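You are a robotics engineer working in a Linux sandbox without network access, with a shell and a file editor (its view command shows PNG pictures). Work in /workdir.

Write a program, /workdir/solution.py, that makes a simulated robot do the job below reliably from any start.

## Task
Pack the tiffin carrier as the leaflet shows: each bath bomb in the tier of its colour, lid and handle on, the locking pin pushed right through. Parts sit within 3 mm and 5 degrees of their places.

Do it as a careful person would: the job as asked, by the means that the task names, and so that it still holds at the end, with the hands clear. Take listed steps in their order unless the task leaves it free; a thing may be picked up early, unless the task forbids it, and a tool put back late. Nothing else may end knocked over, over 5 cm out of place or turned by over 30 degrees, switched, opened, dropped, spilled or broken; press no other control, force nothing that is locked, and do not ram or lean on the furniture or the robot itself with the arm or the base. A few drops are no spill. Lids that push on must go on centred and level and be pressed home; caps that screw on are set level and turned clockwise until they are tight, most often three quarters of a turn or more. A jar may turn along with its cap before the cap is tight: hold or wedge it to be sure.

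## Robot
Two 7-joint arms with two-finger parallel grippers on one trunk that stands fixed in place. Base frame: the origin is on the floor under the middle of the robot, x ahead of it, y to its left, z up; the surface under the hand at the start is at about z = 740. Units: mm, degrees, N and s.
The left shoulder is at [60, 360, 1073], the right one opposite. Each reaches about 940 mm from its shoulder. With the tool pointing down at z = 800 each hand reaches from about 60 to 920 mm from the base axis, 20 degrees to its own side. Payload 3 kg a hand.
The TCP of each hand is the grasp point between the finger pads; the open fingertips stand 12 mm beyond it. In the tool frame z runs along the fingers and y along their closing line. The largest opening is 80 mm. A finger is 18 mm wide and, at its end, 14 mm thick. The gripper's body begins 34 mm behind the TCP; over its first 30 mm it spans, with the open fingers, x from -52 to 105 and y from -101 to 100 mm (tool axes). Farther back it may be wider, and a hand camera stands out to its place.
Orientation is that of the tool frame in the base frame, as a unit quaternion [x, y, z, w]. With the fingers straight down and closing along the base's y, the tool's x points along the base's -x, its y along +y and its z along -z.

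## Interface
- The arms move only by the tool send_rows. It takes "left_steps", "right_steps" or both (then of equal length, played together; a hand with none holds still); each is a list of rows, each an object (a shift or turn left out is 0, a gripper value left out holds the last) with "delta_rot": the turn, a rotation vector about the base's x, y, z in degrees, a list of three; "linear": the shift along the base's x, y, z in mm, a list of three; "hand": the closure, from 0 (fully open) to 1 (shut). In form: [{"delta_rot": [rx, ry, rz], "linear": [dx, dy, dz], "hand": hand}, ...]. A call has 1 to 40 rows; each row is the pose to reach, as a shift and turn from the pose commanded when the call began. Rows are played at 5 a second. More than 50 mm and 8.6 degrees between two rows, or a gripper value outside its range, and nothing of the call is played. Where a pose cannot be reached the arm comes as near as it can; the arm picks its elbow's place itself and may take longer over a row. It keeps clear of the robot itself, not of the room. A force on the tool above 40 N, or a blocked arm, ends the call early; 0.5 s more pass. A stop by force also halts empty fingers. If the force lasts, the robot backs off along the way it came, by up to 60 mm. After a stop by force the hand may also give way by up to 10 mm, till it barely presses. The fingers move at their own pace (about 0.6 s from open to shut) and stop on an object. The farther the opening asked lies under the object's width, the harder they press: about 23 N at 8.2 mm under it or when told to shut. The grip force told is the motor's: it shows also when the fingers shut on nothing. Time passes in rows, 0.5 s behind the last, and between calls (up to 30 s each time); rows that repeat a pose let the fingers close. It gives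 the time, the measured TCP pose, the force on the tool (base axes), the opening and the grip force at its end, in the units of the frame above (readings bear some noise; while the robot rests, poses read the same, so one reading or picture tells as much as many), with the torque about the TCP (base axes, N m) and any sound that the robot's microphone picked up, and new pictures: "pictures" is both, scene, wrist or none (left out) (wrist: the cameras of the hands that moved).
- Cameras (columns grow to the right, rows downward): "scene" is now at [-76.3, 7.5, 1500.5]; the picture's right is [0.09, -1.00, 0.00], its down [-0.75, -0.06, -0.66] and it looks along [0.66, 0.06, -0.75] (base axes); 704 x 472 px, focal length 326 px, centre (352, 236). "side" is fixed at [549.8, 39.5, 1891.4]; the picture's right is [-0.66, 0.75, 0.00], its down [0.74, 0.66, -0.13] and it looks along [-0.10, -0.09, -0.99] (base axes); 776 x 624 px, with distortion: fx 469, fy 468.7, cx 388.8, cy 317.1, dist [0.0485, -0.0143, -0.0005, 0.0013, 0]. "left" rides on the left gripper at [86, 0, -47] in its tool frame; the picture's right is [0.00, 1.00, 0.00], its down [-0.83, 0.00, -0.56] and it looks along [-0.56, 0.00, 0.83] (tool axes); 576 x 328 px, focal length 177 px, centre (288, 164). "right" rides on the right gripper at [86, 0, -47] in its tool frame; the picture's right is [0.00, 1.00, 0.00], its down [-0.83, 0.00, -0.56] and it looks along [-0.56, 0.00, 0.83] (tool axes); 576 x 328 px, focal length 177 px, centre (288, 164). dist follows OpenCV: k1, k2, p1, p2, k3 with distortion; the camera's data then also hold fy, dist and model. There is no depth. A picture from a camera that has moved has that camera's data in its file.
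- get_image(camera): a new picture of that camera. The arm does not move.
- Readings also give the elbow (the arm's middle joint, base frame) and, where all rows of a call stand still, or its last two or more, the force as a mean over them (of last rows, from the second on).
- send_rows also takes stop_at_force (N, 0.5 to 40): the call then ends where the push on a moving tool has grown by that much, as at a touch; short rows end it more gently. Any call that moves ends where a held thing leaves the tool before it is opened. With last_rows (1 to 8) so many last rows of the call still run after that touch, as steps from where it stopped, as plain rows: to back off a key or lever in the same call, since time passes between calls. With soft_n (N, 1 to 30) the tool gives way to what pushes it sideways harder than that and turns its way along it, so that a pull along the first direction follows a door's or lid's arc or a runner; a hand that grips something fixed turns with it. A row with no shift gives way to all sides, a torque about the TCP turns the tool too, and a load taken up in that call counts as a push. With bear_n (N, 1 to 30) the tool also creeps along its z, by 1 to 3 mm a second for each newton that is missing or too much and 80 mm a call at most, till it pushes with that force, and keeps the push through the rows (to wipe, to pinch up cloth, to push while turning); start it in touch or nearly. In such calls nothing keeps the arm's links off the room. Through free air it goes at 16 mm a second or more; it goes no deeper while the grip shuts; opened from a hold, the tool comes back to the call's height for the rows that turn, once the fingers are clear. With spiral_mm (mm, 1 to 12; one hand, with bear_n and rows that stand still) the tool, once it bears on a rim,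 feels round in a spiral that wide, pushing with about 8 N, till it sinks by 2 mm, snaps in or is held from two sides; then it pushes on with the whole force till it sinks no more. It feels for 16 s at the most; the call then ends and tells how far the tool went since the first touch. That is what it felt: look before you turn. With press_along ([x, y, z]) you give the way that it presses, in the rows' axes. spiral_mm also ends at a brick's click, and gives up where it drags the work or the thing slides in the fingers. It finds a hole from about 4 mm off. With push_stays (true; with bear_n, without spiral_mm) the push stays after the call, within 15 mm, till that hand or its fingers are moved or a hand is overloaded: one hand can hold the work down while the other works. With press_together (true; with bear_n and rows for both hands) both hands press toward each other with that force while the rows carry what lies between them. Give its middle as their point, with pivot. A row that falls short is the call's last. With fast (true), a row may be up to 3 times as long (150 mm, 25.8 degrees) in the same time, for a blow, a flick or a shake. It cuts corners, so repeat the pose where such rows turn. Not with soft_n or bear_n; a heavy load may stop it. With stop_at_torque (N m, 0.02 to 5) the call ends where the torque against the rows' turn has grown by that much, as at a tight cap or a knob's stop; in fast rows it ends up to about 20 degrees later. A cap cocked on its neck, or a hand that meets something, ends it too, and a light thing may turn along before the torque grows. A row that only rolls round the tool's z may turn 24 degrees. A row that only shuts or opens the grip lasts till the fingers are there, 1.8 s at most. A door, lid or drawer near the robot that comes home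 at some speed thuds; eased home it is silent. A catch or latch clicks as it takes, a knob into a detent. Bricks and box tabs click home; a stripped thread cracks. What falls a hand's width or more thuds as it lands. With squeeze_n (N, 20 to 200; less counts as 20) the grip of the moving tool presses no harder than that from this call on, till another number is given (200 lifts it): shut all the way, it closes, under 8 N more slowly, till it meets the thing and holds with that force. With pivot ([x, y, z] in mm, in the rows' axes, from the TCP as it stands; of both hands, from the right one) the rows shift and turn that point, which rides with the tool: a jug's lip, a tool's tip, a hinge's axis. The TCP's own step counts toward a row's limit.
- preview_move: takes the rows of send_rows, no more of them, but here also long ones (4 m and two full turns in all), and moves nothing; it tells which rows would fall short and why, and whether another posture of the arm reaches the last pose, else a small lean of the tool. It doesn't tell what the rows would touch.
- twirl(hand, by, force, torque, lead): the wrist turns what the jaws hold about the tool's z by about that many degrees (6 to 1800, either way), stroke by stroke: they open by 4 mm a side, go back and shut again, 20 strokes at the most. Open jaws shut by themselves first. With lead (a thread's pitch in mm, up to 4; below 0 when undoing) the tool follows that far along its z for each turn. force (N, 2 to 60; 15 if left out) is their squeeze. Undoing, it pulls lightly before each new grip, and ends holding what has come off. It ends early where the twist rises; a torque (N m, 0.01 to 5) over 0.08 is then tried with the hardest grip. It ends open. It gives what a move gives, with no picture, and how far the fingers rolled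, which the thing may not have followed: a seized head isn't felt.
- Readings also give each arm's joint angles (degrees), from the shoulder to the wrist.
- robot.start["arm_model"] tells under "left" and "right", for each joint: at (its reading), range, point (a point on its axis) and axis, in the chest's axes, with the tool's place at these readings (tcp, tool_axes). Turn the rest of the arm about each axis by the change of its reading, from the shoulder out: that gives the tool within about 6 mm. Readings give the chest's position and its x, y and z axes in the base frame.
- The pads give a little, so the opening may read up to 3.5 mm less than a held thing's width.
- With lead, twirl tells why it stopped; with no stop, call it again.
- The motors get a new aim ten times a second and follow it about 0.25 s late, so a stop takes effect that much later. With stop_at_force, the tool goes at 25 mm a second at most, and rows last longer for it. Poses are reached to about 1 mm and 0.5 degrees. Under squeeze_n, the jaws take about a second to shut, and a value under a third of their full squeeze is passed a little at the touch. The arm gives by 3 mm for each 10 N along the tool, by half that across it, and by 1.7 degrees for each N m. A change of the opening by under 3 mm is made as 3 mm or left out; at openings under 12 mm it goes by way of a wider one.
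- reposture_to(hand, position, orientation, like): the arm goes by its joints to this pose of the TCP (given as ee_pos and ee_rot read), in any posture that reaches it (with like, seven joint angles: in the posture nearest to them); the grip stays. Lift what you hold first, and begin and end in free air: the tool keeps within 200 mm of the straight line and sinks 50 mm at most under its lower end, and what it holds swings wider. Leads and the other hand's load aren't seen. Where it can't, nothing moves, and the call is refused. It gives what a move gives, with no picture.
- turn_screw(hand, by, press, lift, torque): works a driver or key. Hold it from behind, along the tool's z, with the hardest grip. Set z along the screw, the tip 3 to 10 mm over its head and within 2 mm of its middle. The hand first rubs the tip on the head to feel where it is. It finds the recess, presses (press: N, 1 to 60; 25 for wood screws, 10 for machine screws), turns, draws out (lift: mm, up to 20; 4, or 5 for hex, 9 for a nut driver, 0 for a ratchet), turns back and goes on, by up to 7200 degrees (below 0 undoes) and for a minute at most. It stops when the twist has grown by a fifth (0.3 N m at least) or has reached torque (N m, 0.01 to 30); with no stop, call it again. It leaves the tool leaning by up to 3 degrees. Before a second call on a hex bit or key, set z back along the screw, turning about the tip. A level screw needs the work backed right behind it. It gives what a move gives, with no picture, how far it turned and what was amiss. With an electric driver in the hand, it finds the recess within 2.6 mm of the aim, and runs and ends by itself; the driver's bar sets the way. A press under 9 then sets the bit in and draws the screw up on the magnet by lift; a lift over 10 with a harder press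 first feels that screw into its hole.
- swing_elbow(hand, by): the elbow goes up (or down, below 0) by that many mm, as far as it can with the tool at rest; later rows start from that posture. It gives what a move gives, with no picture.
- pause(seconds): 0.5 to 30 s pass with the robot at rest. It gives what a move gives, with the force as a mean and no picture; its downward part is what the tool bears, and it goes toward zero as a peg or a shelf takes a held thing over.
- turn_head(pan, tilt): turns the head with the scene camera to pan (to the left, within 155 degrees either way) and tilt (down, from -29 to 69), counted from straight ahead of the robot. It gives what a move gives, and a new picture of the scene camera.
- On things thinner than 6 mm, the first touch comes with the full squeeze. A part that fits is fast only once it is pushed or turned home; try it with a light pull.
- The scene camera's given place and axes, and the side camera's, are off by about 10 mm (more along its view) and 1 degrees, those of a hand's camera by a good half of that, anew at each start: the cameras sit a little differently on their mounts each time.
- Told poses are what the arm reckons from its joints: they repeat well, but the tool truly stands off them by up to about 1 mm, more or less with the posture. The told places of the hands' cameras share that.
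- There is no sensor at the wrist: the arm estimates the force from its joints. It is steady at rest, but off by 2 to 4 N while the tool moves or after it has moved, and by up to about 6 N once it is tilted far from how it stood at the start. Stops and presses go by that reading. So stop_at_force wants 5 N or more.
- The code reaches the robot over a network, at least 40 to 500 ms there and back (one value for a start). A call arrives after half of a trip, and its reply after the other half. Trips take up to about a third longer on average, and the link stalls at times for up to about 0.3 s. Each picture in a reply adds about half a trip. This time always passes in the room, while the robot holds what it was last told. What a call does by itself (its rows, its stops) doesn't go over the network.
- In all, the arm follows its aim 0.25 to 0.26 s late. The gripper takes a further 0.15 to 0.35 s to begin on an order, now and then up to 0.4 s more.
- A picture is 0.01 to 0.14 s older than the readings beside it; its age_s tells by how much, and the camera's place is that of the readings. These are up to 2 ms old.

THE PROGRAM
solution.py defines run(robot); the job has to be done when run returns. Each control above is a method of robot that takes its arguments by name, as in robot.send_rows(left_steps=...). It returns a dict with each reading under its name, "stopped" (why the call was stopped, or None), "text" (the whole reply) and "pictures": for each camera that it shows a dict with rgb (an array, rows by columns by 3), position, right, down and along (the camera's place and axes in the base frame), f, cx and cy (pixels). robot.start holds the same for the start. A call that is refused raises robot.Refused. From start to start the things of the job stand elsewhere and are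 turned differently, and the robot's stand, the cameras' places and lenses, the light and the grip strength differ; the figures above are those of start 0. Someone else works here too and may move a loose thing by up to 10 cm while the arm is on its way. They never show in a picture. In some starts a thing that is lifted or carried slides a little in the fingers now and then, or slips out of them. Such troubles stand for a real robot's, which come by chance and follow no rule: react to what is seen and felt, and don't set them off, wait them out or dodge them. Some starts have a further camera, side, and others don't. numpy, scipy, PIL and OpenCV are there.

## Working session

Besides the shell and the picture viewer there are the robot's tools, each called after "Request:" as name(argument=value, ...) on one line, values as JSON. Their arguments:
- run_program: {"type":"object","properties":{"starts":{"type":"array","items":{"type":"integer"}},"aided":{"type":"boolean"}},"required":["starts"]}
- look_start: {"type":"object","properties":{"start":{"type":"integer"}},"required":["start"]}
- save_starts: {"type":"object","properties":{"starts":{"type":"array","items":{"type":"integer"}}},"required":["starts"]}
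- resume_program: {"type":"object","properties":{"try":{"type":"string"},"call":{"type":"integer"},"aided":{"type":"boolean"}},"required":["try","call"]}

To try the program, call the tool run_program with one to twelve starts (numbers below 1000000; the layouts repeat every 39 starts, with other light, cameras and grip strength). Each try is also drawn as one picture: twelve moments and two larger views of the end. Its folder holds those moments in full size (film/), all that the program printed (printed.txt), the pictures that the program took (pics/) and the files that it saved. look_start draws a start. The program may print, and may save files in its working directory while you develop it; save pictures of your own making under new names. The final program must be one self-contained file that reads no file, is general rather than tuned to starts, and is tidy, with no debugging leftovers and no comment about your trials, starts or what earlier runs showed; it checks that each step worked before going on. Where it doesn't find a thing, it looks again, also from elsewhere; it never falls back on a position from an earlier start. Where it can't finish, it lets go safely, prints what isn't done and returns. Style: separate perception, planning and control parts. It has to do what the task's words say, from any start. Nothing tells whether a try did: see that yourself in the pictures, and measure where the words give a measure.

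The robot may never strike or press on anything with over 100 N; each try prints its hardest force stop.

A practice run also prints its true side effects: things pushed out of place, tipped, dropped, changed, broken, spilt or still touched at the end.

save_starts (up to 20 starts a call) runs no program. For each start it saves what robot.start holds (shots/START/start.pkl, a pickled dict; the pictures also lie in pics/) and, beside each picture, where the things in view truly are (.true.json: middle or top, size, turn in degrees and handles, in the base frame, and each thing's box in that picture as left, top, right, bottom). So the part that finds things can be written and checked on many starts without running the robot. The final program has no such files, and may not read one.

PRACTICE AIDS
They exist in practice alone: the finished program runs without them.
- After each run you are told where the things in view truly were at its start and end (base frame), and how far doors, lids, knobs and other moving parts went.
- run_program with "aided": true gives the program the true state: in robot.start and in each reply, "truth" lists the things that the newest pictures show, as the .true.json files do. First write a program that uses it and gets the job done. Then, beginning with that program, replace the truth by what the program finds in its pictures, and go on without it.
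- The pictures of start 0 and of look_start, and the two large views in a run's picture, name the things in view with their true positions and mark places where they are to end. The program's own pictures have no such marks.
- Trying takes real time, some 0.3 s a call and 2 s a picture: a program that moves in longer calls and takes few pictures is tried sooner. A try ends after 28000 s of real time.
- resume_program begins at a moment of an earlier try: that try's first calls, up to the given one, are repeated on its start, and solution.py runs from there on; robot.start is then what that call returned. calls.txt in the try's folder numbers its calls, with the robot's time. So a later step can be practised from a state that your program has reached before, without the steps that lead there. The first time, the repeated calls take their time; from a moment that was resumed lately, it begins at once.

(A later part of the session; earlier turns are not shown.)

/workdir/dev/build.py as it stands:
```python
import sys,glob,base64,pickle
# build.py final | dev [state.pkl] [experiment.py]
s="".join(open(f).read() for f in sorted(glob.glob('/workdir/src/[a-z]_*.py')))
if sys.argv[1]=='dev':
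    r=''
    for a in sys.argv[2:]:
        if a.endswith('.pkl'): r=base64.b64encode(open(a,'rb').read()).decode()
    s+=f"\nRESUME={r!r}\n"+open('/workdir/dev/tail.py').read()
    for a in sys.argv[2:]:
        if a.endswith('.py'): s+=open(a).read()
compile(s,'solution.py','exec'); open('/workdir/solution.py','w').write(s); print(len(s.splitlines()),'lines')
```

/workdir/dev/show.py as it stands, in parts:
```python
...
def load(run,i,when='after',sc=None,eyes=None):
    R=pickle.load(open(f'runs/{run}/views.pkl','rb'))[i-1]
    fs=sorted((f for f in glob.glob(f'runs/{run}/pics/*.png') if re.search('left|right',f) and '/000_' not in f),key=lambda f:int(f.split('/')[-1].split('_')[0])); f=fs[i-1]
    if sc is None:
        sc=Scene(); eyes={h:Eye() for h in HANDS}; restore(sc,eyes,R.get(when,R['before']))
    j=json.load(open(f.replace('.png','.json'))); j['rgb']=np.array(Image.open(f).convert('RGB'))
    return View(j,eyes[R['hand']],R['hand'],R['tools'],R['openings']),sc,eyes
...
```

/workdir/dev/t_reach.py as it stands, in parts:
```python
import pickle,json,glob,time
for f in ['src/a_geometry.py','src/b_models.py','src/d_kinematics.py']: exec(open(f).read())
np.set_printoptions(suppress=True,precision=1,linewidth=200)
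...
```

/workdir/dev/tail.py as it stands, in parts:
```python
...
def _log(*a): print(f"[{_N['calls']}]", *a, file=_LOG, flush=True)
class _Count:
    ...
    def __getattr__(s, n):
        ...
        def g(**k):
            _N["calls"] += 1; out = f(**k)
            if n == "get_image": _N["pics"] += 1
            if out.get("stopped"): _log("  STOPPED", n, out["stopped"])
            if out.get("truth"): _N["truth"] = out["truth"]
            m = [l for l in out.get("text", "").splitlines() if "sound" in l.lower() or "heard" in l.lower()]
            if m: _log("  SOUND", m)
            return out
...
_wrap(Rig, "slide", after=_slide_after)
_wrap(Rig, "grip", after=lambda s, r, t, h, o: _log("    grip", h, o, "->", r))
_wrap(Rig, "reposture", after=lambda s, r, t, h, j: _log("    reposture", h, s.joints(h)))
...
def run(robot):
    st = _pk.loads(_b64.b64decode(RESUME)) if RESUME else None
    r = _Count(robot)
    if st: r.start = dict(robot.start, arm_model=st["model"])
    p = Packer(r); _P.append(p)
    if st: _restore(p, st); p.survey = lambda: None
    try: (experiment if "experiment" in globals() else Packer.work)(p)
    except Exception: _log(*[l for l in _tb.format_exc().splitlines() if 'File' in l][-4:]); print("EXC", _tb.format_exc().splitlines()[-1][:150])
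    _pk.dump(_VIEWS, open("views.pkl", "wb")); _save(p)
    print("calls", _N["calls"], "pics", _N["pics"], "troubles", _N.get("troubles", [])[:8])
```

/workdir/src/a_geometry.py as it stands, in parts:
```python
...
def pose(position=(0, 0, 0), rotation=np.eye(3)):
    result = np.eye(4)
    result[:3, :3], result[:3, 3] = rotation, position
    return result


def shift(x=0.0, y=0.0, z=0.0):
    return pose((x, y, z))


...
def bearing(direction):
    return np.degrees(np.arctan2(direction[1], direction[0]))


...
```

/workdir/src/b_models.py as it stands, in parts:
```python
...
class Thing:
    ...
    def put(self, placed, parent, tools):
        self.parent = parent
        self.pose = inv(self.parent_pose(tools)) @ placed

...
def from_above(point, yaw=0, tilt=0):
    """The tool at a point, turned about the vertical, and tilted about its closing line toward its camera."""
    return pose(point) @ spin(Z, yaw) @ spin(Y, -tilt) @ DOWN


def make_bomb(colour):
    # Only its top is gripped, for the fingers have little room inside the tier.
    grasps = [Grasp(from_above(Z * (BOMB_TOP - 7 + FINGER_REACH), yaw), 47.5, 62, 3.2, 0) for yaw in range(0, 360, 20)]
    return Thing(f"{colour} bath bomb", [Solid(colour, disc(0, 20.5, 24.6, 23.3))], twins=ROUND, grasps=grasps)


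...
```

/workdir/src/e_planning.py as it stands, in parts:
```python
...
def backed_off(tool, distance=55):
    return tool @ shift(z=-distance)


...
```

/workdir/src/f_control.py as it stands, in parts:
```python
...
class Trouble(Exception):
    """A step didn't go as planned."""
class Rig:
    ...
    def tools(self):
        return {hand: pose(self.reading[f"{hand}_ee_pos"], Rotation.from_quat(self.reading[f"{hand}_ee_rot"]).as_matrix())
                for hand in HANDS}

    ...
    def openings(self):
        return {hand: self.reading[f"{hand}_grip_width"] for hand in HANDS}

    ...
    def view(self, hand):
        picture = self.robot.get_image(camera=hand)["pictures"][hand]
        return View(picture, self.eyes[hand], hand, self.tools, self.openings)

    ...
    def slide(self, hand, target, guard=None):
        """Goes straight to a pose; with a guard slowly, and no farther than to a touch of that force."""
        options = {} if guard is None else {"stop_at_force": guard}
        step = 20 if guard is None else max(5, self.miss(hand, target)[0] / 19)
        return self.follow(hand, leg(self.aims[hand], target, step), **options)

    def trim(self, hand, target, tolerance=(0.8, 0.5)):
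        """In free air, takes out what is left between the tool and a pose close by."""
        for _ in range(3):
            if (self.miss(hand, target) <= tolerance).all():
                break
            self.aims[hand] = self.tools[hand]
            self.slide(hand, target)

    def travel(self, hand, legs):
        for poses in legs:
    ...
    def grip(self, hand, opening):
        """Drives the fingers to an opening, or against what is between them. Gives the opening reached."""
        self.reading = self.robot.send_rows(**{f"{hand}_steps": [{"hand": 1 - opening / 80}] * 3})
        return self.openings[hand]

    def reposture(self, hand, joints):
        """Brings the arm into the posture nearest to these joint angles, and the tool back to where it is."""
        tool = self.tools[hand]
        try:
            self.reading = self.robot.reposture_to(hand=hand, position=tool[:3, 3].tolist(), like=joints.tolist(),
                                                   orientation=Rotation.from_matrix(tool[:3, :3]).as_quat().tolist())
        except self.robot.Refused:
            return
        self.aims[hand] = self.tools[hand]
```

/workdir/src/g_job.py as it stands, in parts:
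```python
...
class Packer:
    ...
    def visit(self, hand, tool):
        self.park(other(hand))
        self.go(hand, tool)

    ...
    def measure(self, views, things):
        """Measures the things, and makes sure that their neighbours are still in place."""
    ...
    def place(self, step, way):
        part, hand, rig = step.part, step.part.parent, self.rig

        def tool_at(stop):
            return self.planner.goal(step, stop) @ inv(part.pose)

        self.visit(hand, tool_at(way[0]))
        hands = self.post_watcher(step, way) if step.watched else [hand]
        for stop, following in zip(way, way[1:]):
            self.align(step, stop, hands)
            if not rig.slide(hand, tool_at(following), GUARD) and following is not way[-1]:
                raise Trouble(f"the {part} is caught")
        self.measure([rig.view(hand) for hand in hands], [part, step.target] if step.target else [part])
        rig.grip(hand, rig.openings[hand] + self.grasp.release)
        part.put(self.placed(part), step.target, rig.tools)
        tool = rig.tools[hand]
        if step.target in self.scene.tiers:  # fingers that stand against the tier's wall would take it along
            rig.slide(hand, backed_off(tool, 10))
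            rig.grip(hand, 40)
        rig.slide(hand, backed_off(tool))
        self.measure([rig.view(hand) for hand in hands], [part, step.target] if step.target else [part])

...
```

Request:
run_program(starts=[0], aided=true)

```text
start 0: the program ran to its end; ended at 193 s after 97 calls; force stops 0; side effects: tk bomb green is still touched; picture: runs/012_start0/film.png
truly, at the start (base frame, mm): tiffin frame middle [644.0, 48.0, 834.0], turned 86.0 degrees; green tier middle [724.0, 439.0, 759.0], turned -61.0 degrees; green bath bomb middle [449.0, -9.0, 751.0], turned -10.0 degrees; yellow tier middle [525.0, 249.0, 759.0], turned -100.0 degrees; yellow bath bomb middle [452.0, -192.0, 751.0], turned 158.0 degrees; pink tier middle [652.0, 247.0, 759.0], turned 175.0 degrees; pink bath bomb middle [386.0, -90.0, 751.0], turned -137.0 degrees; blue tier middle [539.0, 418.0, 759.0], turned -142.0 degrees; blue bath bomb middle [531.0, -39.0, 751.0], turned -112.0 degrees; tiffin lid middle [536.0, -355.0, 755.0], turned 97.0 degrees; tiffin handle middle [593.0, -155.0, 786.0], turned -79.0 degrees; locking pin middle [552.0, -167.0, 763.0], turned -79.0 degrees; handle rest middle [574.0, -159.0, 752.0], turned -79.0 degrees; leaflet middle [869.0, 126.0, 873.0], turned -97.0 degrees
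truly, at the end (base frame, mm): tiffin frame middle [644.0, 48.0, 834.0], turned 86.0 degrees; green tier middle [725.0, 438.0, 759.0], turned -61.0 degrees; green bath bomb middle [688.0, 418.0, 820.0], turned 46.0 degrees; yellow tier middle [525.0, 249.0, 759.0], turned -100.0 degrees; yellow bath bomb middle [452.0, -192.0, 751.0], turned 158.0 degrees; pink tier middle [652.0, 247.0, 759.0], turned 175.0 degrees; pink bath bomb middle [386.0, -90.0, 751.0], turned -137.0 degrees; blue tier middle [539.0, 418.0, 759.0], turned -142.0 degrees; blue bath bomb middle [531.0, -39.0, 751.0], turned -112.0 degrees; tiffin lid middle [536.0, -355.0, 755.0], turned 97.0 degrees; tiffin handle middle [593.0, -155.0, 786.0], turned -79.0 degrees; locking pin middle [552.0, -167.0, 763.0], turned -79.0 degrees; leaflet middle [869.0, 126.0, 873.0], turned -97.0 degrees
EXC <run_path>.Trouble: the hand met something on its way to the green tier
calls 97 pics 32 troubles ['97:the hand met something on its way to the green tier']
```

```bash
cd /workdir && cut -c1-200 runs/012_start0/log.txt | grep -v '  go ' | tail -n +16 | tail -32; grep survey runs/012_start0/log.txt
```

```text
[69]     slide True miss [-0.2  0.2 -0.6  0.2  0.1  0. ] F [-1.  -1.3  0.3]
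[70]     pic [23] 0.1s green bath bomb@None [450.4  -8.1 740. ] yaw 82.3 tilt 0.0 sup 0.81/81
[71]     grip left 0 -> 47.5
[73]     pic [24] 0.1s green bath bomb@left slip [ 0.  -0.   0.3 -0.1 -0.1 -0.1] sup 0.68/64
[73]   cpu 3s 
[73] ADVANCE green bath bomb left []
[76]   align [ 0.  0. 46.]
[77]     pic [25] 0.1s green bath bomb@left slip [ 0.  -0.   0.3 -0.1 -0.1 -0.1] sup 0.72/24 | green tier@None [724.4 439.2 740. ] yaw 118.4 tilt 0.0 sup 0.90/117
[78]     slide True miss [ 0.  -0.4 -0.2 -0.  -0.1 -0.1] F [ 0.5 -1.1  0.5]
[79]     pic [26] 0.1s green bath bomb@left slip [ 0.  -0.   0.3 -0.1 -0.1 -0.1] sup 0.76/24 | green tier@None [724.2 439.  740. ] yaw 118.4 tilt 0.0 sup 0.90/113
[79]     left [-0.2 -0.6 -0.2 -0.  -0.1 -0. ]
[80]     slide True miss [ 0.3 -0.6  0.3  0.1  0.  -0. ] F [-0.7 -1.5 -0.6]
[80]   align [ 0.  0. 12.]
[81]     pic [27] 0.1s green bath bomb@left slip [ 0.  -0.   0.3 -0.1 -0.1 -0.1] sup 0.00/0 | green tier@None [724.3 439.2 740. ] yaw 117.8 tilt 0.0 sup 0.78/152
[82]     slide True miss [ 0.2  0.6 -0.5  0.1  0.  -0.2] F [-0.8 -1.2 -0.7]
[83]     pic [28] 0.1s green bath bomb@left slip [ 0.  -0.   0.3 -0.1 -0.1 -0.1] sup 0.00/0 | green tier@None [724.3 438.9 740. ] yaw 118.1 tilt 0.0 sup 0.76/150
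[83]     left [ 0.2  0.4 -0.5  0.1  0.   0.1]
[84]     slide True miss [-0.6  0.2  0.1 -0.  -0.1  0.1] F [-0.8 -1.2 -0.3]
[85]     pic [29] 0.1s green bath bomb@left slip [ 0.  -0.   0.3 -0.1 -0.1 -0.1] sup 0.00/0 | green tier@None [724.2 438.9 740. ] yaw 117.9 tilt 0.0 sup 0.78/151
[86]     grip left 50.7 -> 48.3
[88]     grip left 40 -> 47.2
[90]     pic [30] 0.1s green bath bomb@green tier [-0.7 -0.6  7.9] yaw -39.5 tilt 0.1 sup 0.00/0 | green tier@None [725.3 438.3 740. ] yaw 118.5 tilt 0.0 sup 0.73/142
[90]   cpu 2s [1.  0.1]
[90] ADVANCE green tier None []
[91]     grip left 16 -> 47.2
[93]     pic [31] 0.1s green tier@None [725.1 438.1 740. ] yaw 118.5 tilt 0.0 sup 0.68/128
[94]     slide True miss [ 0.2  0.8 -0.1 -0.3  0.  -0.2] F [-0.7 -0.3  1.2]
[95]     pic [32] 0.1s green tier@None [725.3 437.9 740. ] yaw 118.6 tilt 0.0 sup 0.70/134
[96]   STOPPED send_rows stopped in row 2 (left hand): the force on the tool changed by as much as was asked; the commanded pose now lies on the row's line, as far along as the tool got
[96]     slide False miss [  0.4   0.7 -23.6  -0.3   0.   -0.2] F [-0.2 -0.5  1.1]
[97]   TROUBLE the hand met something on its way to the green tier
[97]   File "solution.py", line 1421, in work   File "solution.py", line 1455, in g   File "solution.py", line 1415, in advance   File "solution.py", line 1335, in pick
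[60] survey 30s [-4.5  1.2 -5.5 -0.2 -0.3  0.8] [ 2.6  2.9 -4.1 -0.3 -0.3  0.4] 
```

```bash
cd /workdir && cat > dev/x1.py <<'E'
def experiment(p):
    r=p.rig
    for o in (50.5,50.8,51.1,51.4,51.7,52):
        a=r.grip('left',0); b=r.grip('left',o); f=r.reading['left_grasp_force']; r.reading=r.robot.pause(seconds=1); print(o,a,b,f,r.openings['left'],r.reading['left_grasp_force'])
    for sq in (49,48,47,46):
        a=r.grip('left',60); a=r.grip('left',sq); f=r.reading['left_grasp_force']; b=r.grip('left',50.8); print('sq',sq,a,f,b,r.reading['left_grasp_force'])
    print(r.reading['text'][:300])
E
python dev/build.py dev runs/012_start0/state60.pkl dev/x1.py
```

```text
1509 lines
```

Request:
resume_program(try="012_start0", call=71, aided=true)

```text
start 0: the program ran to its end; ended at 207 s after 30 calls; force stops 0; side effects: none; picture: runs/013_start0/film.png
truly, at the start (base frame, mm): tiffin frame middle [644.0, 48.0, 834.0], turned 86.0 degrees; green tier middle [724.0, 439.0, 759.0], turned -61.0 degrees; green bath bomb middle [449.0, -9.0, 751.0], turned -10.0 degrees; yellow tier middle [525.0, 249.0, 759.0], turned -100.0 degrees; yellow bath bomb middle [452.0, -192.0, 751.0], turned 158.0 degrees; pink tier middle [652.0, 247.0, 759.0], turned 175.0 degrees; pink bath bomb middle [386.0, -90.0, 751.0], turned -137.0 degrees; blue tier middle [539.0, 418.0, 759.0], turned -142.0 degrees; blue bath bomb middle [531.0, -39.0, 751.0], turned -112.0 degrees; tiffin lid middle [536.0, -355.0, 755.0], turned 97.0 degrees; tiffin handle middle [593.0, -155.0, 786.0], turned -79.0 degrees; locking pin middle [552.0, -167.0, 763.0], turned -79.0 degrees; handle rest middle [574.0, -159.0, 752.0], turned -79.0 degrees; leaflet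 middle [869.0, 126.0, 873.0], turned -97.0 degrees
truly, at the end (base frame, mm): tiffin frame middle [644.0, 48.0, 834.0], turned 86.0 degrees; green tier middle [724.0, 439.0, 759.0], turned -61.0 degrees; green bath bomb middle [450.0, -9.0, 751.0], turned -10.0 degrees; yellow tier middle [525.0, 249.0, 759.0], turned -100.0 degrees; yellow bath bomb middle [452.0, -192.0, 751.0], turned 158.0 degrees; pink tier middle [652.0, 247.0, 759.0], turned 175.0 degrees; pink bath bomb middle [386.0, -90.0, 751.0], turned -137.0 degrees; blue tier middle [539.0, 418.0, 759.0], turned -142.0 degrees; blue bath bomb middle [531.0, -39.0, 751.0], turned -112.0 degrees; tiffin lid middle [536.0, -355.0, 755.0], turned 97.0 degrees; tiffin handle middle [593.0, -155.0, 786.0], turned -79.0 degrees; locking pin middle [552.0, -167.0, 763.0], turned -79.0 degrees; handle rest middle [574.0, -159.0, 752.0], turned -79.0 degrees; leaflet middle [869.0, 126.0, 873.0], turned -97.0 degrees
50.5 47.5 50.5 0.1 50.5 0.1
50.8 47.5 50.5 0.1 50.5 0.0
51.1 47.5 50.5 0.1 50.5 0.0
51.4 47.5 51.6 0.0 51.6 0.0
51.7 47.5 51.6 0.0 51.6 0.0
52 47.5 51.6 0.0 51.6 0.0
sq 49 48.9 0.5 51.8 0.1
sq 48 47.8 22.0 50.8 0.0
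sq 47 47.8 17.6 50.8 0.1
sq 46 47.8 17.9 50.8 0.1
clock: 206.6
left_ee_pos: [450.9, -8.7, 767.0]
left_ee_rot: [0.853, 0.522, 0.0, 0.002]
left_contact_force: [-0.6, -1.4, 0.1]
left_mean force: [-0.66, -1.44, 0.05]
left_torque: [0.27, -0.09, -0.11]
left_grip_width: 50.8
left_grasp_force: 0.1
left_joint angles: [34.0, 31.2, 7.9, 127.8, -11.3, 21.4, -6
calls 90 pics 0 troubles []
```

```bash
cd /workdir && python dev/show.py 012_start0 29 30 sc=3 cols=2 box=180,0,400,200 gain=2.2 raw=1; sed -n '85,89p' runs/012_start0/calls.txt; grep -n "pause\|grip\|width" dev/e4.py | head -20; grep -i "open\|width" runs/006_start0/printed.txt | head -20 | cut -c1-160
```

```text
85 176.6 s get_image
86 178.6 s send_rows
87 179.7 s send_rows
88 181.2 s send_rows
89 182.7 s send_rows
13:        b.grip(h,36); b.go(h,[c[0],c[1],778+12-depth],step=20,hold=2); print('depth',depth,F())
14:        b.grip(h,62,n=5); print(F())
15:    b.grip(h,36); b.go(h,[c[0],c[1],980]); tr('yellow tier')
18:    b.go(h,[c[0],c[1],980],down(0)); b.grip(h,64); b.go(h,[c[0],c[1],800]); b.go(h,[c[0],c[1],767],step=10,hold=2,pictures='wrist')
19:    b.grip(h,0,n=5,pictures='wrist'); tr('green bath bomb'); b.go(h,[c[0],c[1],850],step=20,hold=3,pictures='wrist'); print(F(),b.last[h+'_grip_width']); tr('green bath bomb')
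25:    w=b.last[h+'_grip_width']; b.grip(h,w+4,n=5,pictures='wrist'); print(F()); b.go(h,[c[0],c[1],850],step=10,hold=2,pictures='wrist'); tr('green bath bomb','green tier')
28:    b.go(h,[p[0],p[1],850],R); b.grip(h,20); b.go(h,[p[0],p[1],780],step=10,hold=2,pictures='wrist'); print(F())
29:    b.grip(h,0,n=5,pictures='wrist'); tr('green bath bomb','green tier')
30:    b.go(h,[p[0],p[1],830],step=10,hold=3,pictures='wrist'); print(F(),b.last[h+'_grip_width']);  tr('green bath bomb','green tier')
```

View /workdir/dev/m0.png

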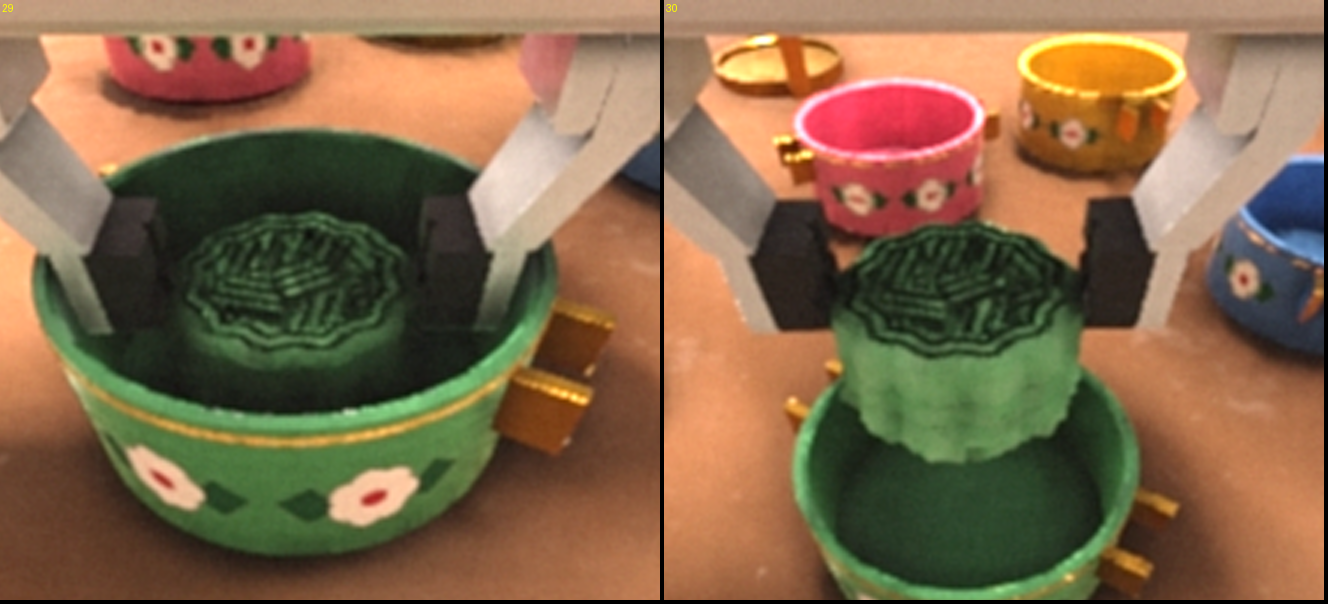

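```bash
cd /workdir && cat > dev/x1.py <<'E'
def experiment(p):
    r=p.rig; t=p.scene.tiers[1]; h='left'
    r.grip(h,40)
    p.visit(h,t.pose@from_above(Z*100,90)); p.measure([r.view(h)],[t])
    for yaw in range(90,181,9):
        o=[]
        r.slide(h,t.pose@from_above(Z*(50-12),yaw)); p.measure([r.view(h)],[t])
        for d in (10,13,15,17,19):
            T=t.pose@from_above(Z*(50-d),yaw); r.slide(h,T); r.trim(h,T,(0.4,0.5)); o.append((round(T[2,3]-r.tools[h][2,3]+d,1),r.grip(h,58))); r.grip(h,40)
        print(yaw,*[f'{a}:{b}' for a,b in o],round(bearing(t.pose[:,0])))
E
python dev/build.py dev runs/012_start0/state60.pkl dev/x1.py
```

```text
1512 lines
```

Request:
resume_program(try="012_start0", call=60, aided=true)

```text
start 0: the program ran to its end; ended at 762 s after 291 calls; force stops 0; side effects: none; picture: runs/014_start0/film.png
truly, at the start (base frame, mm): tiffin frame middle [644.0, 48.0, 834.0], turned 86.0 degrees; green tier middle [724.0, 439.0, 759.0], turned -61.0 degrees; green bath bomb middle [449.0, -9.0, 751.0], turned -10.0 degrees; yellow tier middle [525.0, 249.0, 759.0], turned -100.0 degrees; yellow bath bomb middle [452.0, -192.0, 751.0], turned 158.0 degrees; pink tier middle [652.0, 247.0, 759.0], turned 175.0 degrees; pink bath bomb middle [386.0, -90.0, 751.0], turned -137.0 degrees; blue tier middle [539.0, 418.0, 759.0], turned -142.0 degrees; blue bath bomb middle [531.0, -39.0, 751.0], turned -112.0 degrees; tiffin lid middle [536.0, -355.0, 755.0], turned 97.0 degrees; tiffin handle middle [593.0, -155.0, 786.0], turned -79.0 degrees; locking pin middle [552.0, -167.0, 763.0], turned -79.0 degrees; handle rest middle [574.0, -159.0, 752.0], turned -79.0 degrees; leaflet middle [869.0, 126.0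, 873.0], turned -97.0 degrees
truly, at the end (base frame, mm): tiffin frame middle [644.0, 48.0, 834.0], turned 86.0 degrees; green tier middle [724.0, 439.0, 759.0], turned -61.0 degrees; green bath bomb middle [449.0, -9.0, 751.0], turned -10.0 degrees; yellow tier middle [527.0, 242.0, 759.0], turned -106.0 degrees; yellow bath bomb middle [452.0, -192.0, 751.0], turned 158.0 degrees; pink tier middle [652.0, 247.0, 759.0], turned 175.0 degrees; pink bath bomb middle [386.0, -90.0, 751.0], turned -137.0 degrees; blue tier middle [539.0, 418.0, 759.0], turned -142.0 degrees; blue bath bomb middle [531.0, -39.0, 751.0], turned -112.0 degrees; tiffin lid middle [536.0, -355.0, 755.0], turned 97.0 degrees; tiffin handle middle [593.0, -155.0, 786.0], turned -79.0 degrees; locking pin middle [552.0, -167.0, 763.0], turned -79.0 degrees; leaflet middle [869.0, 126.0, 873.0], turned -97.0 degrees; handle rest middle [574.0, -159.0, 752.0], turned -79.0 degrees
90 9.8:52.9 13.0:52.9 14.8:52.9 17.0:52.9 18.9:52.4 80
99 10.0:52.7 13.1:52.9 14.9:52.9 16.8:52.9 19.0:52.7 79
108 10.1:53.2 13.0:52.9 14.7:52.9 17.3:52.9 18.7:52.7 78
117 9.8:52.7 13.0:52.7 14.9:52.7 16.6:53.2 19.2:52.9 79
126 10.2:52.9 13.3:52.9 14.9:52.9 16.7:52.9 18.7:52.4 74
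135 10.2:52.9 12.5:52.9 14.4:52.9 17.2:52.7 19.3:52.7 74
144 10.2:52.9 12.9:52.9 15.5:52.9 17.1:52.9 19.1:52.9 73
153 9.0:52.9 12.8:52.9 14.8:52.9 16.9:52.9 19.1:52.7 73
162 9.8:52.9 12.8:52.9 15.1:52.9 17.0:52.9 19.2:48.9 75
171 9.9:52.9 12.7:52.9 15.2:52.9 17.4:52.7 19.2:52.4 74
180 10.2:52.9 13.4:52.9 15.1:52.9 16.8:52.9 18.7:52.9 74
calls 351 pics 12 troubles []
```

```bash
cd /workdir && cat > dev/x1.py <<'E'
def experiment(p):
    r=p.rig; h='left'
    r.reading=r.robot.pause(seconds=0.5); r.aims=r.tools
    def s(tag): print(tag,r.openings[h],r.reading['left_grasp_force'],r.reading['left_contact_force'],r.reading['clock'])
    s('start'); r.grip(h,50.7); s('open'); r.reading=r.robot.pause(seconds=1); s('pause'); r.view(h)
    r.grip(h,0); s('shut'); r.grip(h,50.7); s('open'); r.grip(h,0); s('shut'); r.grip(h,51.7); s('open'); r.view(h); r.grip(h,56); s('open56'); r.view(h)
E
python dev/build.py dev runs/012_start0/state73.pkl dev/x1.py; sed -i 's/    p = Packer(r); _P.append(p)/    if st and "left_ee_pos" not in r.start: r.start.update(robot.pause(seconds=0.5))\n    p = Packer(r); _P.append(p)/' dev/tail.py;  python dev/build.py dev runs/012_start0/state73.pkl dev/x1.py
```

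```text
1508 lines
1509 lines
```

Request:
resume_program(try="012_start0", call=84, aided=true)

```text
start 0: the program ran to its end; ended at 191 s after 11 calls; force stops 0; side effects: tk green is still touched; picture: runs/015_start0/film.png
truly, at the start (base frame, mm): tiffin frame middle [644.0, 48.0, 834.0], turned 86.0 degrees; green tier middle [724.0, 439.0, 759.0], turned -61.0 degrees; green bath bomb middle [449.0, -9.0, 751.0], turned -10.0 degrees; yellow tier middle [525.0, 249.0, 759.0], turned -100.0 degrees; yellow bath bomb middle [452.0, -192.0, 751.0], turned 158.0 degrees; pink tier middle [652.0, 247.0, 759.0], turned 175.0 degrees; pink bath bomb middle [386.0, -90.0, 751.0], turned -137.0 degrees; blue tier middle [539.0, 418.0, 759.0], turned -142.0 degrees; blue bath bomb middle [531.0, -39.0, 751.0], turned -112.0 degrees; tiffin lid middle [536.0, -355.0, 755.0], turned 97.0 degrees; tiffin handle middle [593.0, -155.0, 786.0], turned -79.0 degrees; locking pin middle [552.0, -167.0, 763.0], turned -79.0 degrees; handle rest middle [574.0, -159.0, 752.0], turned -79.0 degrees; leaflet middle [869.0, 126.0, 873.0], turned -97.0 degrees
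truly, at the end (base frame, mm): tiffin frame middle [644.0, 48.0, 834.0], turned 86.0 degrees; green tier middle [724.0, 438.0, 759.0], turned -61.0 degrees; green bath bomb middle [724.0, 437.0, 758.0], turned -18.0 degrees; yellow tier middle [525.0, 249.0, 759.0], turned -100.0 degrees; yellow bath bomb middle [452.0, -192.0, 751.0], turned 158.0 degrees; pink tier middle [652.0, 247.0, 759.0], turned 175.0 degrees; pink bath bomb middle [386.0, -90.0, 751.0], turned -137.0 degrees; blue tier middle [539.0, 418.0, 759.0], turned -142.0 degrees; blue bath bomb middle [531.0, -39.0, 751.0], turned -112.0 degrees; tiffin lid middle [536.0, -355.0, 755.0], turned 97.0 degrees; tiffin handle middle [593.0, -155.0, 786.0], turned -79.0 degrees; locking pin middle [552.0, -167.0, 763.0], turned -79.0 degrees; leaflet middle [869.0, 126.0, 873.0], turned -97.0 degrees
start 47.5 22.8 [-1.0, -1.0, -0.6] 177.7
open 47.8 9.6 [-1.0, -1.2, 0.0] 179.6
pause 51.0 0.0 [-1.2, -1.4, 0.2] 181.2
shut 47.5 23.0 [-1.3, -1.1, 0.0] 183.5
open 51.0 0.1 [-1.4, -1.2, 0.0] 185.3
shut 47.5 23.1 [-1.2, -1.2, -0.1] 187.0
open 51.6 0.1 [-1.2, -1.1, 0.0] 188.9
open56 52.7 0.1 [-1.1, -1.4, -0.1] 190.8
calls 84 pics 3 troubles []
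```

```bash
cd /workdir && python - <<'E'
p='src/f_control.py'; s=open(p).read()
a=s.index("        self.reading = self.robot.send_rows(**{f\"{hand}_steps\": [{\"hand\""); b=s.index("    def reposture")
s=s[:a]+'''        for _ in range(3):
            self.reading = self.robot.send_rows(**{f"{hand}_steps": [{"hand": 1 - opening / 80}] * 8})
            if abs(self.openings[hand] - opening) < 1.2 or self.reading[f"{hand}_grasp_force"] > 14:
                break
        return self.openings[hand]

'''+s[b:]
open(p,'w').write(s)
p='dev/tail.py'; s=open(p).read()
s=s.replace('''_log("    grip", h, o, "->", r)''','''_log("    grip", h, round(o, 1), "->", r, s.reading[h + "_grasp_force"])''').replace('''out["stopped"])
''','''out["stopped"][:90])
''')
open(p,'w').write(s)
E
python dev/build.py dev runs/012_start0/state60.pkl
```

```text
1506 lines
```

Request:
resume_program(try="012_start0", call=60, aided=true)

```text
start 0: the program ran to its end; ended at 203 s after 43 calls; force stops 0; side effects: tk bomb green is still touched; picture: runs/016_start0/film.png
truly, at the start (base frame, mm): tiffin frame middle [644.0, 48.0, 834.0], turned 86.0 degrees; green tier middle [724.0, 439.0, 759.0], turned -61.0 degrees; green bath bomb middle [449.0, -9.0, 751.0], turned -10.0 degrees; yellow tier middle [525.0, 249.0, 759.0], turned -100.0 degrees; yellow bath bomb middle [452.0, -192.0, 751.0], turned 158.0 degrees; pink tier middle [652.0, 247.0, 759.0], turned 175.0 degrees; pink bath bomb middle [386.0, -90.0, 751.0], turned -137.0 degrees; blue tier middle [539.0, 418.0, 759.0], turned -142.0 degrees; blue bath bomb middle [531.0, -39.0, 751.0], turned -112.0 degrees; tiffin lid middle [536.0, -355.0, 755.0], turned 97.0 degrees; tiffin handle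 middle [593.0, -155.0, 786.0], turned -79.0 degrees; locking pin middle [552.0, -167.0, 763.0], turned -79.0 degrees; handle rest middle [574.0, -159.0, 752.0], turned -79.0 degrees; leaflet middle [869.0, 126.0, 873.0], turned -97.0 degrees
truly, at the end (base frame, mm): tiffin frame middle [644.0, 48.0, 834.0], turned 86.0 degrees; green tier middle [725.0, 439.0, 759.0], turned -62.0 degrees; green bath bomb middle [687.0, 418.0, 821.0], turned 45.0 degrees; yellow tier middle [525.0, 249.0, 759.0], turned -100.0 degrees; yellow bath bomb middle [452.0, -192.0, 751.0], turned 158.0 degrees; pink tier middle [652.0, 247.0, 759.0], turned 175.0 degrees; pink bath bomb middle [386.0, -90.0, 751.0], turned -137.0 degrees; blue tier middle [539.0, 418.0, 759.0], turned -142.0 degrees; blue bath bomb middle [531.0, -39.0, 751.0], turned -112.0 degrees; tiffin lid middle [536.0, -355.0, 755.0], turned 97.0 degrees; tiffin handle middle [593.0, -155.0, 786.0], turned -79.0 degrees; locking pin middle [552.0, -167.0, 763.0], turned -79.0 degrees; leaflet middle [869.0, 126.0, 873.0], turned -97.0 degrees
EXC <run_path>.Trouble: the hand met something on its way to the green tier
calls 103 pics 14 troubles ['103:the hand met something on its way to the green tier']
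```

```bash
cd /workdir && cut -c1-200 runs/016_start0/log.txt | grep -v '  go ' | tail -22 | head -15;  python dev/show.py 016_start0 11 12 sc=3 cols=2 box=180,0,400,200 gain=2.2 raw=1; tail -18 runs/016_start0/calls.txt | tr '\n' ';'
```

```text
[82]     slide True miss [ 0.4 -0.8  0.7  0.1  0.3  0.2] F [-1.8 -0.6 -0.6]
[83]     pic [8] 0.1s green bath bomb@left slip [ 0.2  0.   0.3  0.3 -0.1 -0.1] sup 0.00/0 | green tier@None [724.1 438.8 740. ] yaw 118.0 tilt 0.0 sup 0.87/152
[84]     slide True miss [ 0.1  0.5 -0.   0.1 -0.2 -0.2] F [-1.5 -0.6 -0.4]
[85]     pic [9] 0.1s green bath bomb@left slip [ 0.2  0.   0.3  0.3 -0.1 -0.1] sup 0.00/0 | green tier@None [724.4 439.2 740. ] yaw 118.1 tilt 0.0 sup 0.80/152
[86]     slide True miss [-0.1 -0.3  0.3  0.1  0.3  0.3] F [-1.5 -0.3 -0.7]
[87]     pic [10] 0.1s green bath bomb@left slip [ 0.2  0.   0.3  0.3 -0.1 -0.1] sup 0.00/0 | green tier@None [724.2 439.  740. ] yaw 117.6 tilt 0.0 sup 0.84/152
[87]     left [-0.5 -0.4  0.3  0.1  0.3 -0.2]
[88]     slide True miss [-0.3 -0.7  0.4 -0.   0.2  0.3] F [-1.6 -0.6 -0.6]
[89]     pic [11] 0.1s green bath bomb@left slip [ 0.2  0.   0.3  0.3 -0.1 -0.1] sup 0.00/0 | green tier@None [724. 439. 740.] yaw 117.8 tilt 0.0 sup 0.82/152
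[92]     grip left 50.7 -> 48.3 7.2
[94]     grip left 40 -> 47.5 21.2
[96]     pic [12] 0.1s green bath bomb@green tier [ 0.1 -0.9  7.7] yaw -40.5 tilt 0.2 sup 0.00/0 | green tier@None [724.7 438.7 740. ] yaw 118.3 tilt 0.0 sup 0.73/142
[96]   cpu 2s [1.  0.2]
[96] ADVANCE green tier None []
[97]     grip left 16 -> 47.5 21.4
86 177.9 s send_rows;87 178.1 s get_image;88 179.4 s send_rows;89 179.6 s get_image;90 182.0 s send_rows;91 184.3 s send_rows;92 186.6 s send_rows;93 187.7 s send_rows;94 190.3 s send_rows;95 191.8 s send_rows;96 192.0 s get_image;97 194.6 s send_rows;98 197.1 s send_rows;99 197.3 s get_image;100 199.7 s send_rows;101 199.9 s get_image;102 201.2 s send_rows;103 202.5 s send_rows;
```

```bash
cd /workdir && cat > dev/x1.py <<'E'
def experiment(p):
    r=p.rig; h='left'; R=r.robot
    def s(tag): print(tag,r.openings[h],r.reading['left_grasp_force'],end=' | ')
    def g(o,n=4): r.reading=R.send_rows(left_steps=[{'hand':1-o/80}]*n); s(o)
    def w(): r.reading=R.pause(seconds=1); s('pause')
    s('start'); g(50.7); w(); w(); print()
    for o in (50.7,50.7,51.2,51.2,51.6,51.6,52,52,53,55):
        g(0); r.slide(h,shift(z=1.5)@r.tools[h]); g(o,1); w(); r.slide(h,shift(z=-1.5)@r.tools[h]); s('z%.1f'%r.tools[h][2,3]); print()
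E
python dev/build.py dev runs/012_start0/state73.pkl dev/x1.py
```

```text
1514 lines
```

Request:
resume_program(try="016_start0", call=88, aided=true)

```text
start 0: the program ran to its end; ended at 257 s after 53 calls; force stops 0; side effects: tk green is still touched; picture: runs/017_start0/film.png
truly, at the start (base frame, mm): tiffin frame middle [644.0, 48.0, 834.0], turned 86.0 degrees; green tier middle [724.0, 439.0, 759.0], turned -61.0 degrees; green bath bomb middle [449.0, -9.0, 751.0], turned -10.0 degrees; yellow tier middle [525.0, 249.0, 759.0], turned -100.0 degrees; yellow bath bomb middle [452.0, -192.0, 751.0], turned 158.0 degrees; pink tier middle [652.0, 247.0, 759.0], turned 175.0 degrees; pink bath bomb middle [386.0, -90.0, 751.0], turned -137.0 degrees; blue tier middle [539.0, 418.0, 759.0], turned -142.0 degrees; blue bath bomb middle [531.0, -39.0, 751.0], turned -112.0 degrees; tiffin lid middle [536.0, -355.0, 755.0], turned 97.0 degrees; tiffin handle middle [593.0, -155.0, 786.0], turned -79.0 degrees; locking pin middle [552.0, -167.0, 763.0], turned -79.0 degrees; handle rest middle [574.0, -159.0, 752.0], turned -79.0 degrees; leaflet middle [869.0, 126.0, 873.0], turned -97.0 degrees
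truly, at the end (base frame, mm): tiffin frame middle [644.0, 48.0, 834.0], turned 86.0 degrees; green tier middle [723.0, 435.0, 759.0], turned -64.0 degrees; green bath bomb middle [738.0, 430.0, 758.0], turned -26.0 degrees; yellow tier middle [525.0, 249.0, 759.0], turned -100.0 degrees; yellow bath bomb middle [452.0, -192.0, 751.0], turned 158.0 degrees; pink tier middle [652.0, 247.0, 759.0], turned 175.0 degrees; pink bath bomb middle [386.0, -90.0, 751.0], turned -137.0 degrees; blue tier middle [539.0, 418.0, 759.0], turned -142.0 degrees; blue bath bomb middle [531.0, -39.0, 751.0], turned -112.0 degrees; tiffin lid middle [536.0, -355.0, 755.0], turned 97.0 degrees; tiffin handle middle [593.0, -155.0, 786.0], turned -79.0 degrees; locking pin middle [552.0, -167.0, 763.0], turned -79.0 degrees; leaflet middle [869.0, 126.0, 873.0], turned -97.0 degrees
start 47.5 22.6 | 50.7 48.3 7.9 | pause 48.3 7.5 | pause 48.3 7.6 | 
0 47.5 21.7 | 50.7 50.5 0.0 | pause 50.5 0.0 | z776.6 50.5 0.1 | 
0 47.2 22.7 | 50.7 50.2 0.1 | pause 50.2 0.0 | z777.4 50.2 0.1 | 
0 47.2 22.7 | 51.2 51.3 0.1 | pause 51.3 0.1 | z778.1 51.3 0.2 | 
0 47.5 22.3 | 51.2 51.3 0.2 | pause 51.3 0.0 | z779.1 51.3 0.1 | 
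0 47.5 22.8 | 51.6 51.3 0.1 | pause 51.3 0.0 | z780.4 51.3 0.1 | 
0 47.0 22.7 | 51.6 51.6 0.0 | pause 51.6 0.1 | z781.8 51.6 0.2 | 
0 0.0 12.4 | 52 51.6 0.0 | pause 51.6 0.1 | z783.7 51.6 0.0 | 
0 0.0 14.5 | 52 51.6 0.0 | pause 51.6 0.1 | z784.8 51.6 0.0 | 
0 0.0 17.0 | 53 51.8 0.0 | pause 51.8 0.1 | z785.9 51.8 0.0 | 
0 0.0 18.2 | 55 52.1 0.1 | pause 52.1 0.1 | z786.8 52.1 0.0 | 
calls 126 pics 0 troubles []
```

```bash
cd /workdir && python - <<'E'
p='src/f_control.py'; s=open(p).read()
a=s.index("        for _ in range(3):\n            self.reading = self.robot.send_rows(**{f\"{hand}_steps\": [{\"hand\""); b=s.index("    def reposture")
s=s[:a]+'''        self.reading = self.robot.send_rows(**{f"{hand}_steps": [{"hand": 1 - opening / 80}] * 7})
        return self.openings[hand]

    def release(self, hand, widening):
        """Opens the fingers by so much. If they stall, they are shut and opened anew."""
        width = self.openings[hand]
        for extra in (0, 0, 0.5, 1, 4):
            if self.grip(hand, width + widening + extra) > width + 0.65 * widening:
                return
            self.grip(hand, 0)
        raise Trouble(f"the {hand} hand doesn't open")

'''+s[b:]
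open(p,'w').write(s)
p='src/g_job.py'; s=open(p).read()
a=s.index("        rig.grip(hand, rig.openings[hand] + self.grasp.release)"); b=s.index("        rig.slide(hand, backed_off(tool))")
s=s[:a]+'''        rig.release(hand, self.grasp.release)
        tool, placed = rig.tools[hand], self.placed(part)
        if step.target in self.scene.tiers:  # there is so little room that the bomb or the tier may come along
            rig.slide(hand, backed_off(tool, 10))
            if rig.grip(hand, 40) > 44:
                raise Trouble(f"the {part} stayed in the fingers")
        part.put(placed, step.target, rig.tools)
'''+s[b:]
open(p,'w').write(s)
p='src/b_models.py'; s=open(p).read(); s=s.replace("47.5, 62, 3.2, 0)","47.5, 62, 3.1, 0)"); open(p,'w').write(s)
E
python dev/build.py dev runs/012_start0/state60.pkl
```

```text
1513 lines
```

Request:
resume_program(try="012_start0", call=60, aided=true)

```text
start 0: the program ran to its end; ended at 271 s after 102 calls; force stops 0; side effects: none; picture: runs/018_start0/film.png
truly, at the start (base frame, mm): tiffin frame middle [644.0, 48.0, 834.0], turned 86.0 degrees; green tier middle [724.0, 439.0, 759.0], turned -61.0 degrees; green bath bomb middle [449.0, -9.0, 751.0], turned -10.0 degrees; yellow tier middle [525.0, 249.0, 759.0], turned -100.0 degrees; yellow bath bomb middle [452.0, -192.0, 751.0], turned 158.0 degrees; pink tier middle [652.0, 247.0, 759.0], turned 175.0 degrees; pink bath bomb middle [386.0, -90.0, 751.0], turned -137.0 degrees; blue tier middle [539.0, 418.0, 759.0], turned -142.0 degrees; blue bath bomb middle [531.0, -39.0, 751.0], turned -112.0 degrees; tiffin lid middle [536.0, -355.0, 755.0], turned 97.0 degrees; tiffin handle middle [593.0, -155.0, 786.0], turned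 -79.0 degrees; locking pin middle [552.0, -167.0, 763.0], turned -79.0 degrees; handle rest middle [574.0, -159.0, 752.0], turned -79.0 degrees; leaflet middle [869.0, 126.0, 873.0], turned -97.0 degrees
truly, at the end (base frame, mm): tiffin frame middle [645.0, 48.0, 834.0], turned 89.0 degrees; green tier middle [645.0, 48.0, 765.0], turned -91.0 degrees; green bath bomb middle [645.0, 48.0, 764.0], turned -4.0 degrees; yellow tier middle [525.0, 249.0, 759.0], turned -100.0 degrees; yellow bath bomb middle [458.0, -198.0, 751.0], turned 159.0 degrees; pink tier middle [652.0, 247.0, 759.0], turned 175.0 degrees; pink bath bomb middle [386.0, -90.0, 751.0], turned -137.0 degrees; blue tier middle [539.0, 418.0, 759.0], turned -142.0 degrees; blue bath bomb middle [531.0, -39.0, 751.0], turned -112.0 degrees; tiffin lid middle [536.0, -355.0, 755.0], turned 97.0 degrees; tiffin handle middle [593.0, -155.0, 786.0], turned -79.0 degrees; locking pin middle [552.0, -167.0, 763.0], turned -79.0 degrees; handle rest middle [574.0, -159.0, 752.0], turned -79.0 degrees
EXC <run_path>.Trouble: the yellow bath bomb isn't where it was
calls 162 pics 39 troubles ["162:the yellow bath bomb isn't where it was"]
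```

```bash
cd /workdir && cat > dev/lg.sh <<'E'
#!/bin/bash
# lg.sh run from to : compact log
awk -v a=$2 -v b=$3 '{n=$1; gsub(/[][]/,"",n); if (n+0>=a && n+0<=b) print}' runs/$1/log.txt | sed -E 's/  +/ /g; s/bath //g; s/\[ /[/g; s/ \]/]/g; s/ [0-9.]+s / /; s/@None//g; s/ tilt 0.0//g; s/-0\. /0 /g; s/0\. /0 /g' | grep -v "${4:-slide True}" | cut -c1-${5:-190}
E
chmod +x dev/lg.sh; dev/lg.sh 018_start0 88 170
```

```text
[88] grip left 40 -> 40.0 0.0
[90] pic [10] green bomb@green tier [0 -0.3 8.5] yaw -0.2 tilt 0.5 sup 0.00/0 | green tier [724.4 438.6 740.] yaw 118.7 sup 0.91/141
[90] cpu [0.6 0.5]
[90] ADVANCE green tier None []
[91] grip left 16 -> 15.9 0.1
[92] go left [687. 418. 838.] [0.5 0.4] [5 33 -11 109 10 39 -73] dq 11.0
[93] pic [11] green tier [724.6 438.4 740.] yaw 118.4 sup 0.87/129
[95] pic [12] green tier [724.5 438.3 740.] yaw 118.5 sup 0.84/135
[97] pic [13] green tier [724.4 438.4 740.] yaw 118.5 sup 0.79/146
[98] grip left 0 -> 3.5 23.3
[100] pic [14] green tier@left slip [0.1 -0.2 0.3 0.3 -0.2 0.7] sup 0.85/133
[100] cpu 
[100] ADVANCE green tier left []
[102] go left [660 46. 953.] [0.5 0.3] [28 29 -1 95 0 56 -66] dq 1.0
[102] align [0 58. 170.2]
[103] pic [15] green tier@left slip [-0.5 0.2 1.2 0.5 -0.5 0.6] sup 0.89/131 | frame [644.7 47.2 740.] yaw -93.9 sup 0.93/109
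[105] pic [16] green tier@left slip [-0.2 0.5 0.9 0.6 -0.5 0.6] sup 0.90/131 | frame [645.1 47.3 740.] yaw -94.1 sup 0.88/107
[107] pic [17] green tier@left slip [-0.3 0.2 1.2 0.8 -0.4 0.6] sup 0.90/132 | frame [644.7 47.8 740.] yaw -93.9 sup 0.90/106
[109] pic [18] green tier@left slip [-0.2 0.6 1. 0.7 -0.3 0.5] sup 0.91/131 | frame [645.1 47.6 740.] yaw -93.9 sup 0.90/106
[111] pic [19] green tier@left slip [-0.2 0.5 1. 0.8 -0.4 0.5] sup 0.88/133 | frame [644.8 47.8 740.] yaw -93.8 sup 0.92/102
[111] left [-0.2 0 0.4 -0.1 -0.1 0.2]
[112] align [0 0 170.2]
[113] pic [20] green tier@left slip [-0.4 0.4 1.5 0.6 -0.5 0.7] sup 0.85/119 | frame [645. 47.1 740.] yaw -93.4 sup 0.86/90
[115] pic [21] green tier@left slip [-0.5 0.2 1.7 0.5 -0.6 0.8] sup 0.86/117 | frame [644.9 47.2 740.] yaw -93.4 sup 0.83/88
[117] pic [22] green tier@left slip [-0.3 0.3 2.4 0.5 -0.7 0.8] sup 0.89/120 | frame [644.7 47.4 740.] yaw -93.4 sup 0.87/87
[119] pic [23] green tier@left slip [-0.1 0.4 1.5 0.7 -0.5 0.8] sup 0.86/119 | frame [645. 47.2 740.] yaw -93.4 sup 0.82/85
[121] pic [24] green tier@left slip [-0.7 0.3 1.3 0.8 -0.5 0.8] sup 0.85/118 | frame [644.9 47.1 740.] yaw -93.6 sup 0.90/87
[122] left [-0.8 0.8 0.1 0.1 0.1 -0.1]
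[123] align [0 0 152.2]
[124] pic [25] green tier@left slip [-0.5 1.1 2.2 0.3 -0.7 0.7] sup 0.84/108 | frame [645.3 47.3 740.] yaw -93.4 sup 0.81/84
[126] pic [26] green tier@left slip [-0.6 0.6 1.4 0.6 -0.6 0.6] sup 0.85/106 | frame [645. 47. 740.] yaw -93.4 sup 0.80/84
[128] pic [27] green tier@left slip [-0.7 0.8 2.2 0.4 -0.7 0.5] sup 0.88/107 | frame [645.3 47.2 740.] yaw -93.3 sup 0.81/83
[130] pic [28] green tier@left slip [-0.7 0.6 1.7 0.7 -0.6 0.7] sup 0.84/105 | frame [645.2 47. 740.] yaw -93.3 sup 0.74/83
[132] pic [29] green tier@left slip [-0.4 0.4 1.7 0.6 -0.6 0.7] sup 0.86/105 | frame [644.8 47.2 740.] yaw -93.4 sup 0.78/87
[133] left [-0.3 -0.8 -0.2 -0.3 0.1 -0.]
[134] align [0 0 12.8]
[135] pic [30] green tier@left slip [-0.7 0.7 2.4 -0.2 -0.4 0.5] sup 0.71/92 | frame [645.5 47.3 740.] yaw -92.5 sup 0.68/128
[137] pic [31] green tier@left slip [-0.8 0.1 2.2 0.2 -0.4 0.4] sup 0.69/79 | frame [645.6 47.4 740.] yaw -91.5 sup 0.62/125
[139] pic [32] green tier@left slip [-1.2 0.7 2.4 0.4 -0.6 0.4] sup 0.61/91 | frame [645.4 47.2 740.] yaw -91.5 sup 0.62/129
[141] pic [33] green tier@left slip [-0.6 0.8 2.7 0 -0.5 0.4] sup 0.68/90 | frame [646.3 47.2 740.] yaw -91.0 sup 0.65/125
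[143] pic [34] green tier@left slip [-0.6 0.7 2.7 0.4 -0.6 0.5] sup 0.74/83 | frame [646.5 47.5 740.] yaw -90.2 sup 0.66/124
[144] left [-0.2 -0.4 -0.1 0.4 0 -0.3]
[146] pic [35] green tier@left slip [-0.6 0.4 2.7 -0.1 -0.4 0.6] sup 0.76/93 | frame [646. 47.7 740.] yaw -89.8 sup 0.63/126
[147] grip left 12.5 -> 12.4 0.2
[149] pic [36] green tier@frame [0.3 0.9 5.7] yaw 179.5 tilt 0.6 sup 0.87/87 | frame [644.9 48.1 740.] yaw -90.4 sup 0.80/241
[149] cpu [0.9 0.7]
[149] ADVANCE yellow bomb None []
[150] grip left 62 -> 62.1 0.0
[155] go left [453. -192. 822.] [0.3 0.3] [44 42 12 96 -11 43 -80] dq 12.0
[156] pic [37] yellow bomb [453.6 -192.8 740.] yaw -120.8 sup 0.88/62
[158] pic [38] yellow bomb [453.2 -192.5 740.] yaw -120.0 sup 0.84/72
[160] pic [39] yellow bomb [453.4 -192.4 740.] yaw -118.2 sup 0.85/82
[161] grip left 0 -> 47.8 23.1
[162] STOPPED send_rows stopped in row 3 (left hand): the held thing left the tool; the commanded pose is now the 
[162] LOSE yellow bomb
[162] TROUBLE the yellow bomb isn't where it was
[162] File "solution.py", line 1353, in pick File "solution.py", line 1302, in check_hold File "solution.py", line 1465, in g File "solution.py", line 1298, in lose
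```

```bash
cd /workdir && python dev/show.py 018_start0 39 20 34 36 sc=2 cols=2 box=130,0,450,260 gain=1.5; python - <<'E'
import pickle,numpy as np
V=pickle.load(open('/workdir/runs/018_start0/views.pkl','rb')); print(V[38]['tools']['left'].round(2))
E
tail -3 runs/018_start0/calls.txt; grep STOPPED runs/018_start0/log.txt
```

```text
[[ 7.600e-01  6.500e-01  0.000e+00  4.529e+02]
 [ 6.500e-01 -7.600e-01 -0.000e+00 -1.926e+02]
 [ 0.000e+00  0.000e+00 -1.000e+00  7.673e+02]
 [ 0.000e+00  0.000e+00  0.000e+00  1.000e+00]]
160 266.7 s get_image
161 269.4 s send_rows
162 271.0 s send_rows
[162]   STOPPED send_rows stopped in row 3 (left hand): the held thing left the tool; the commanded pose is now the 
```

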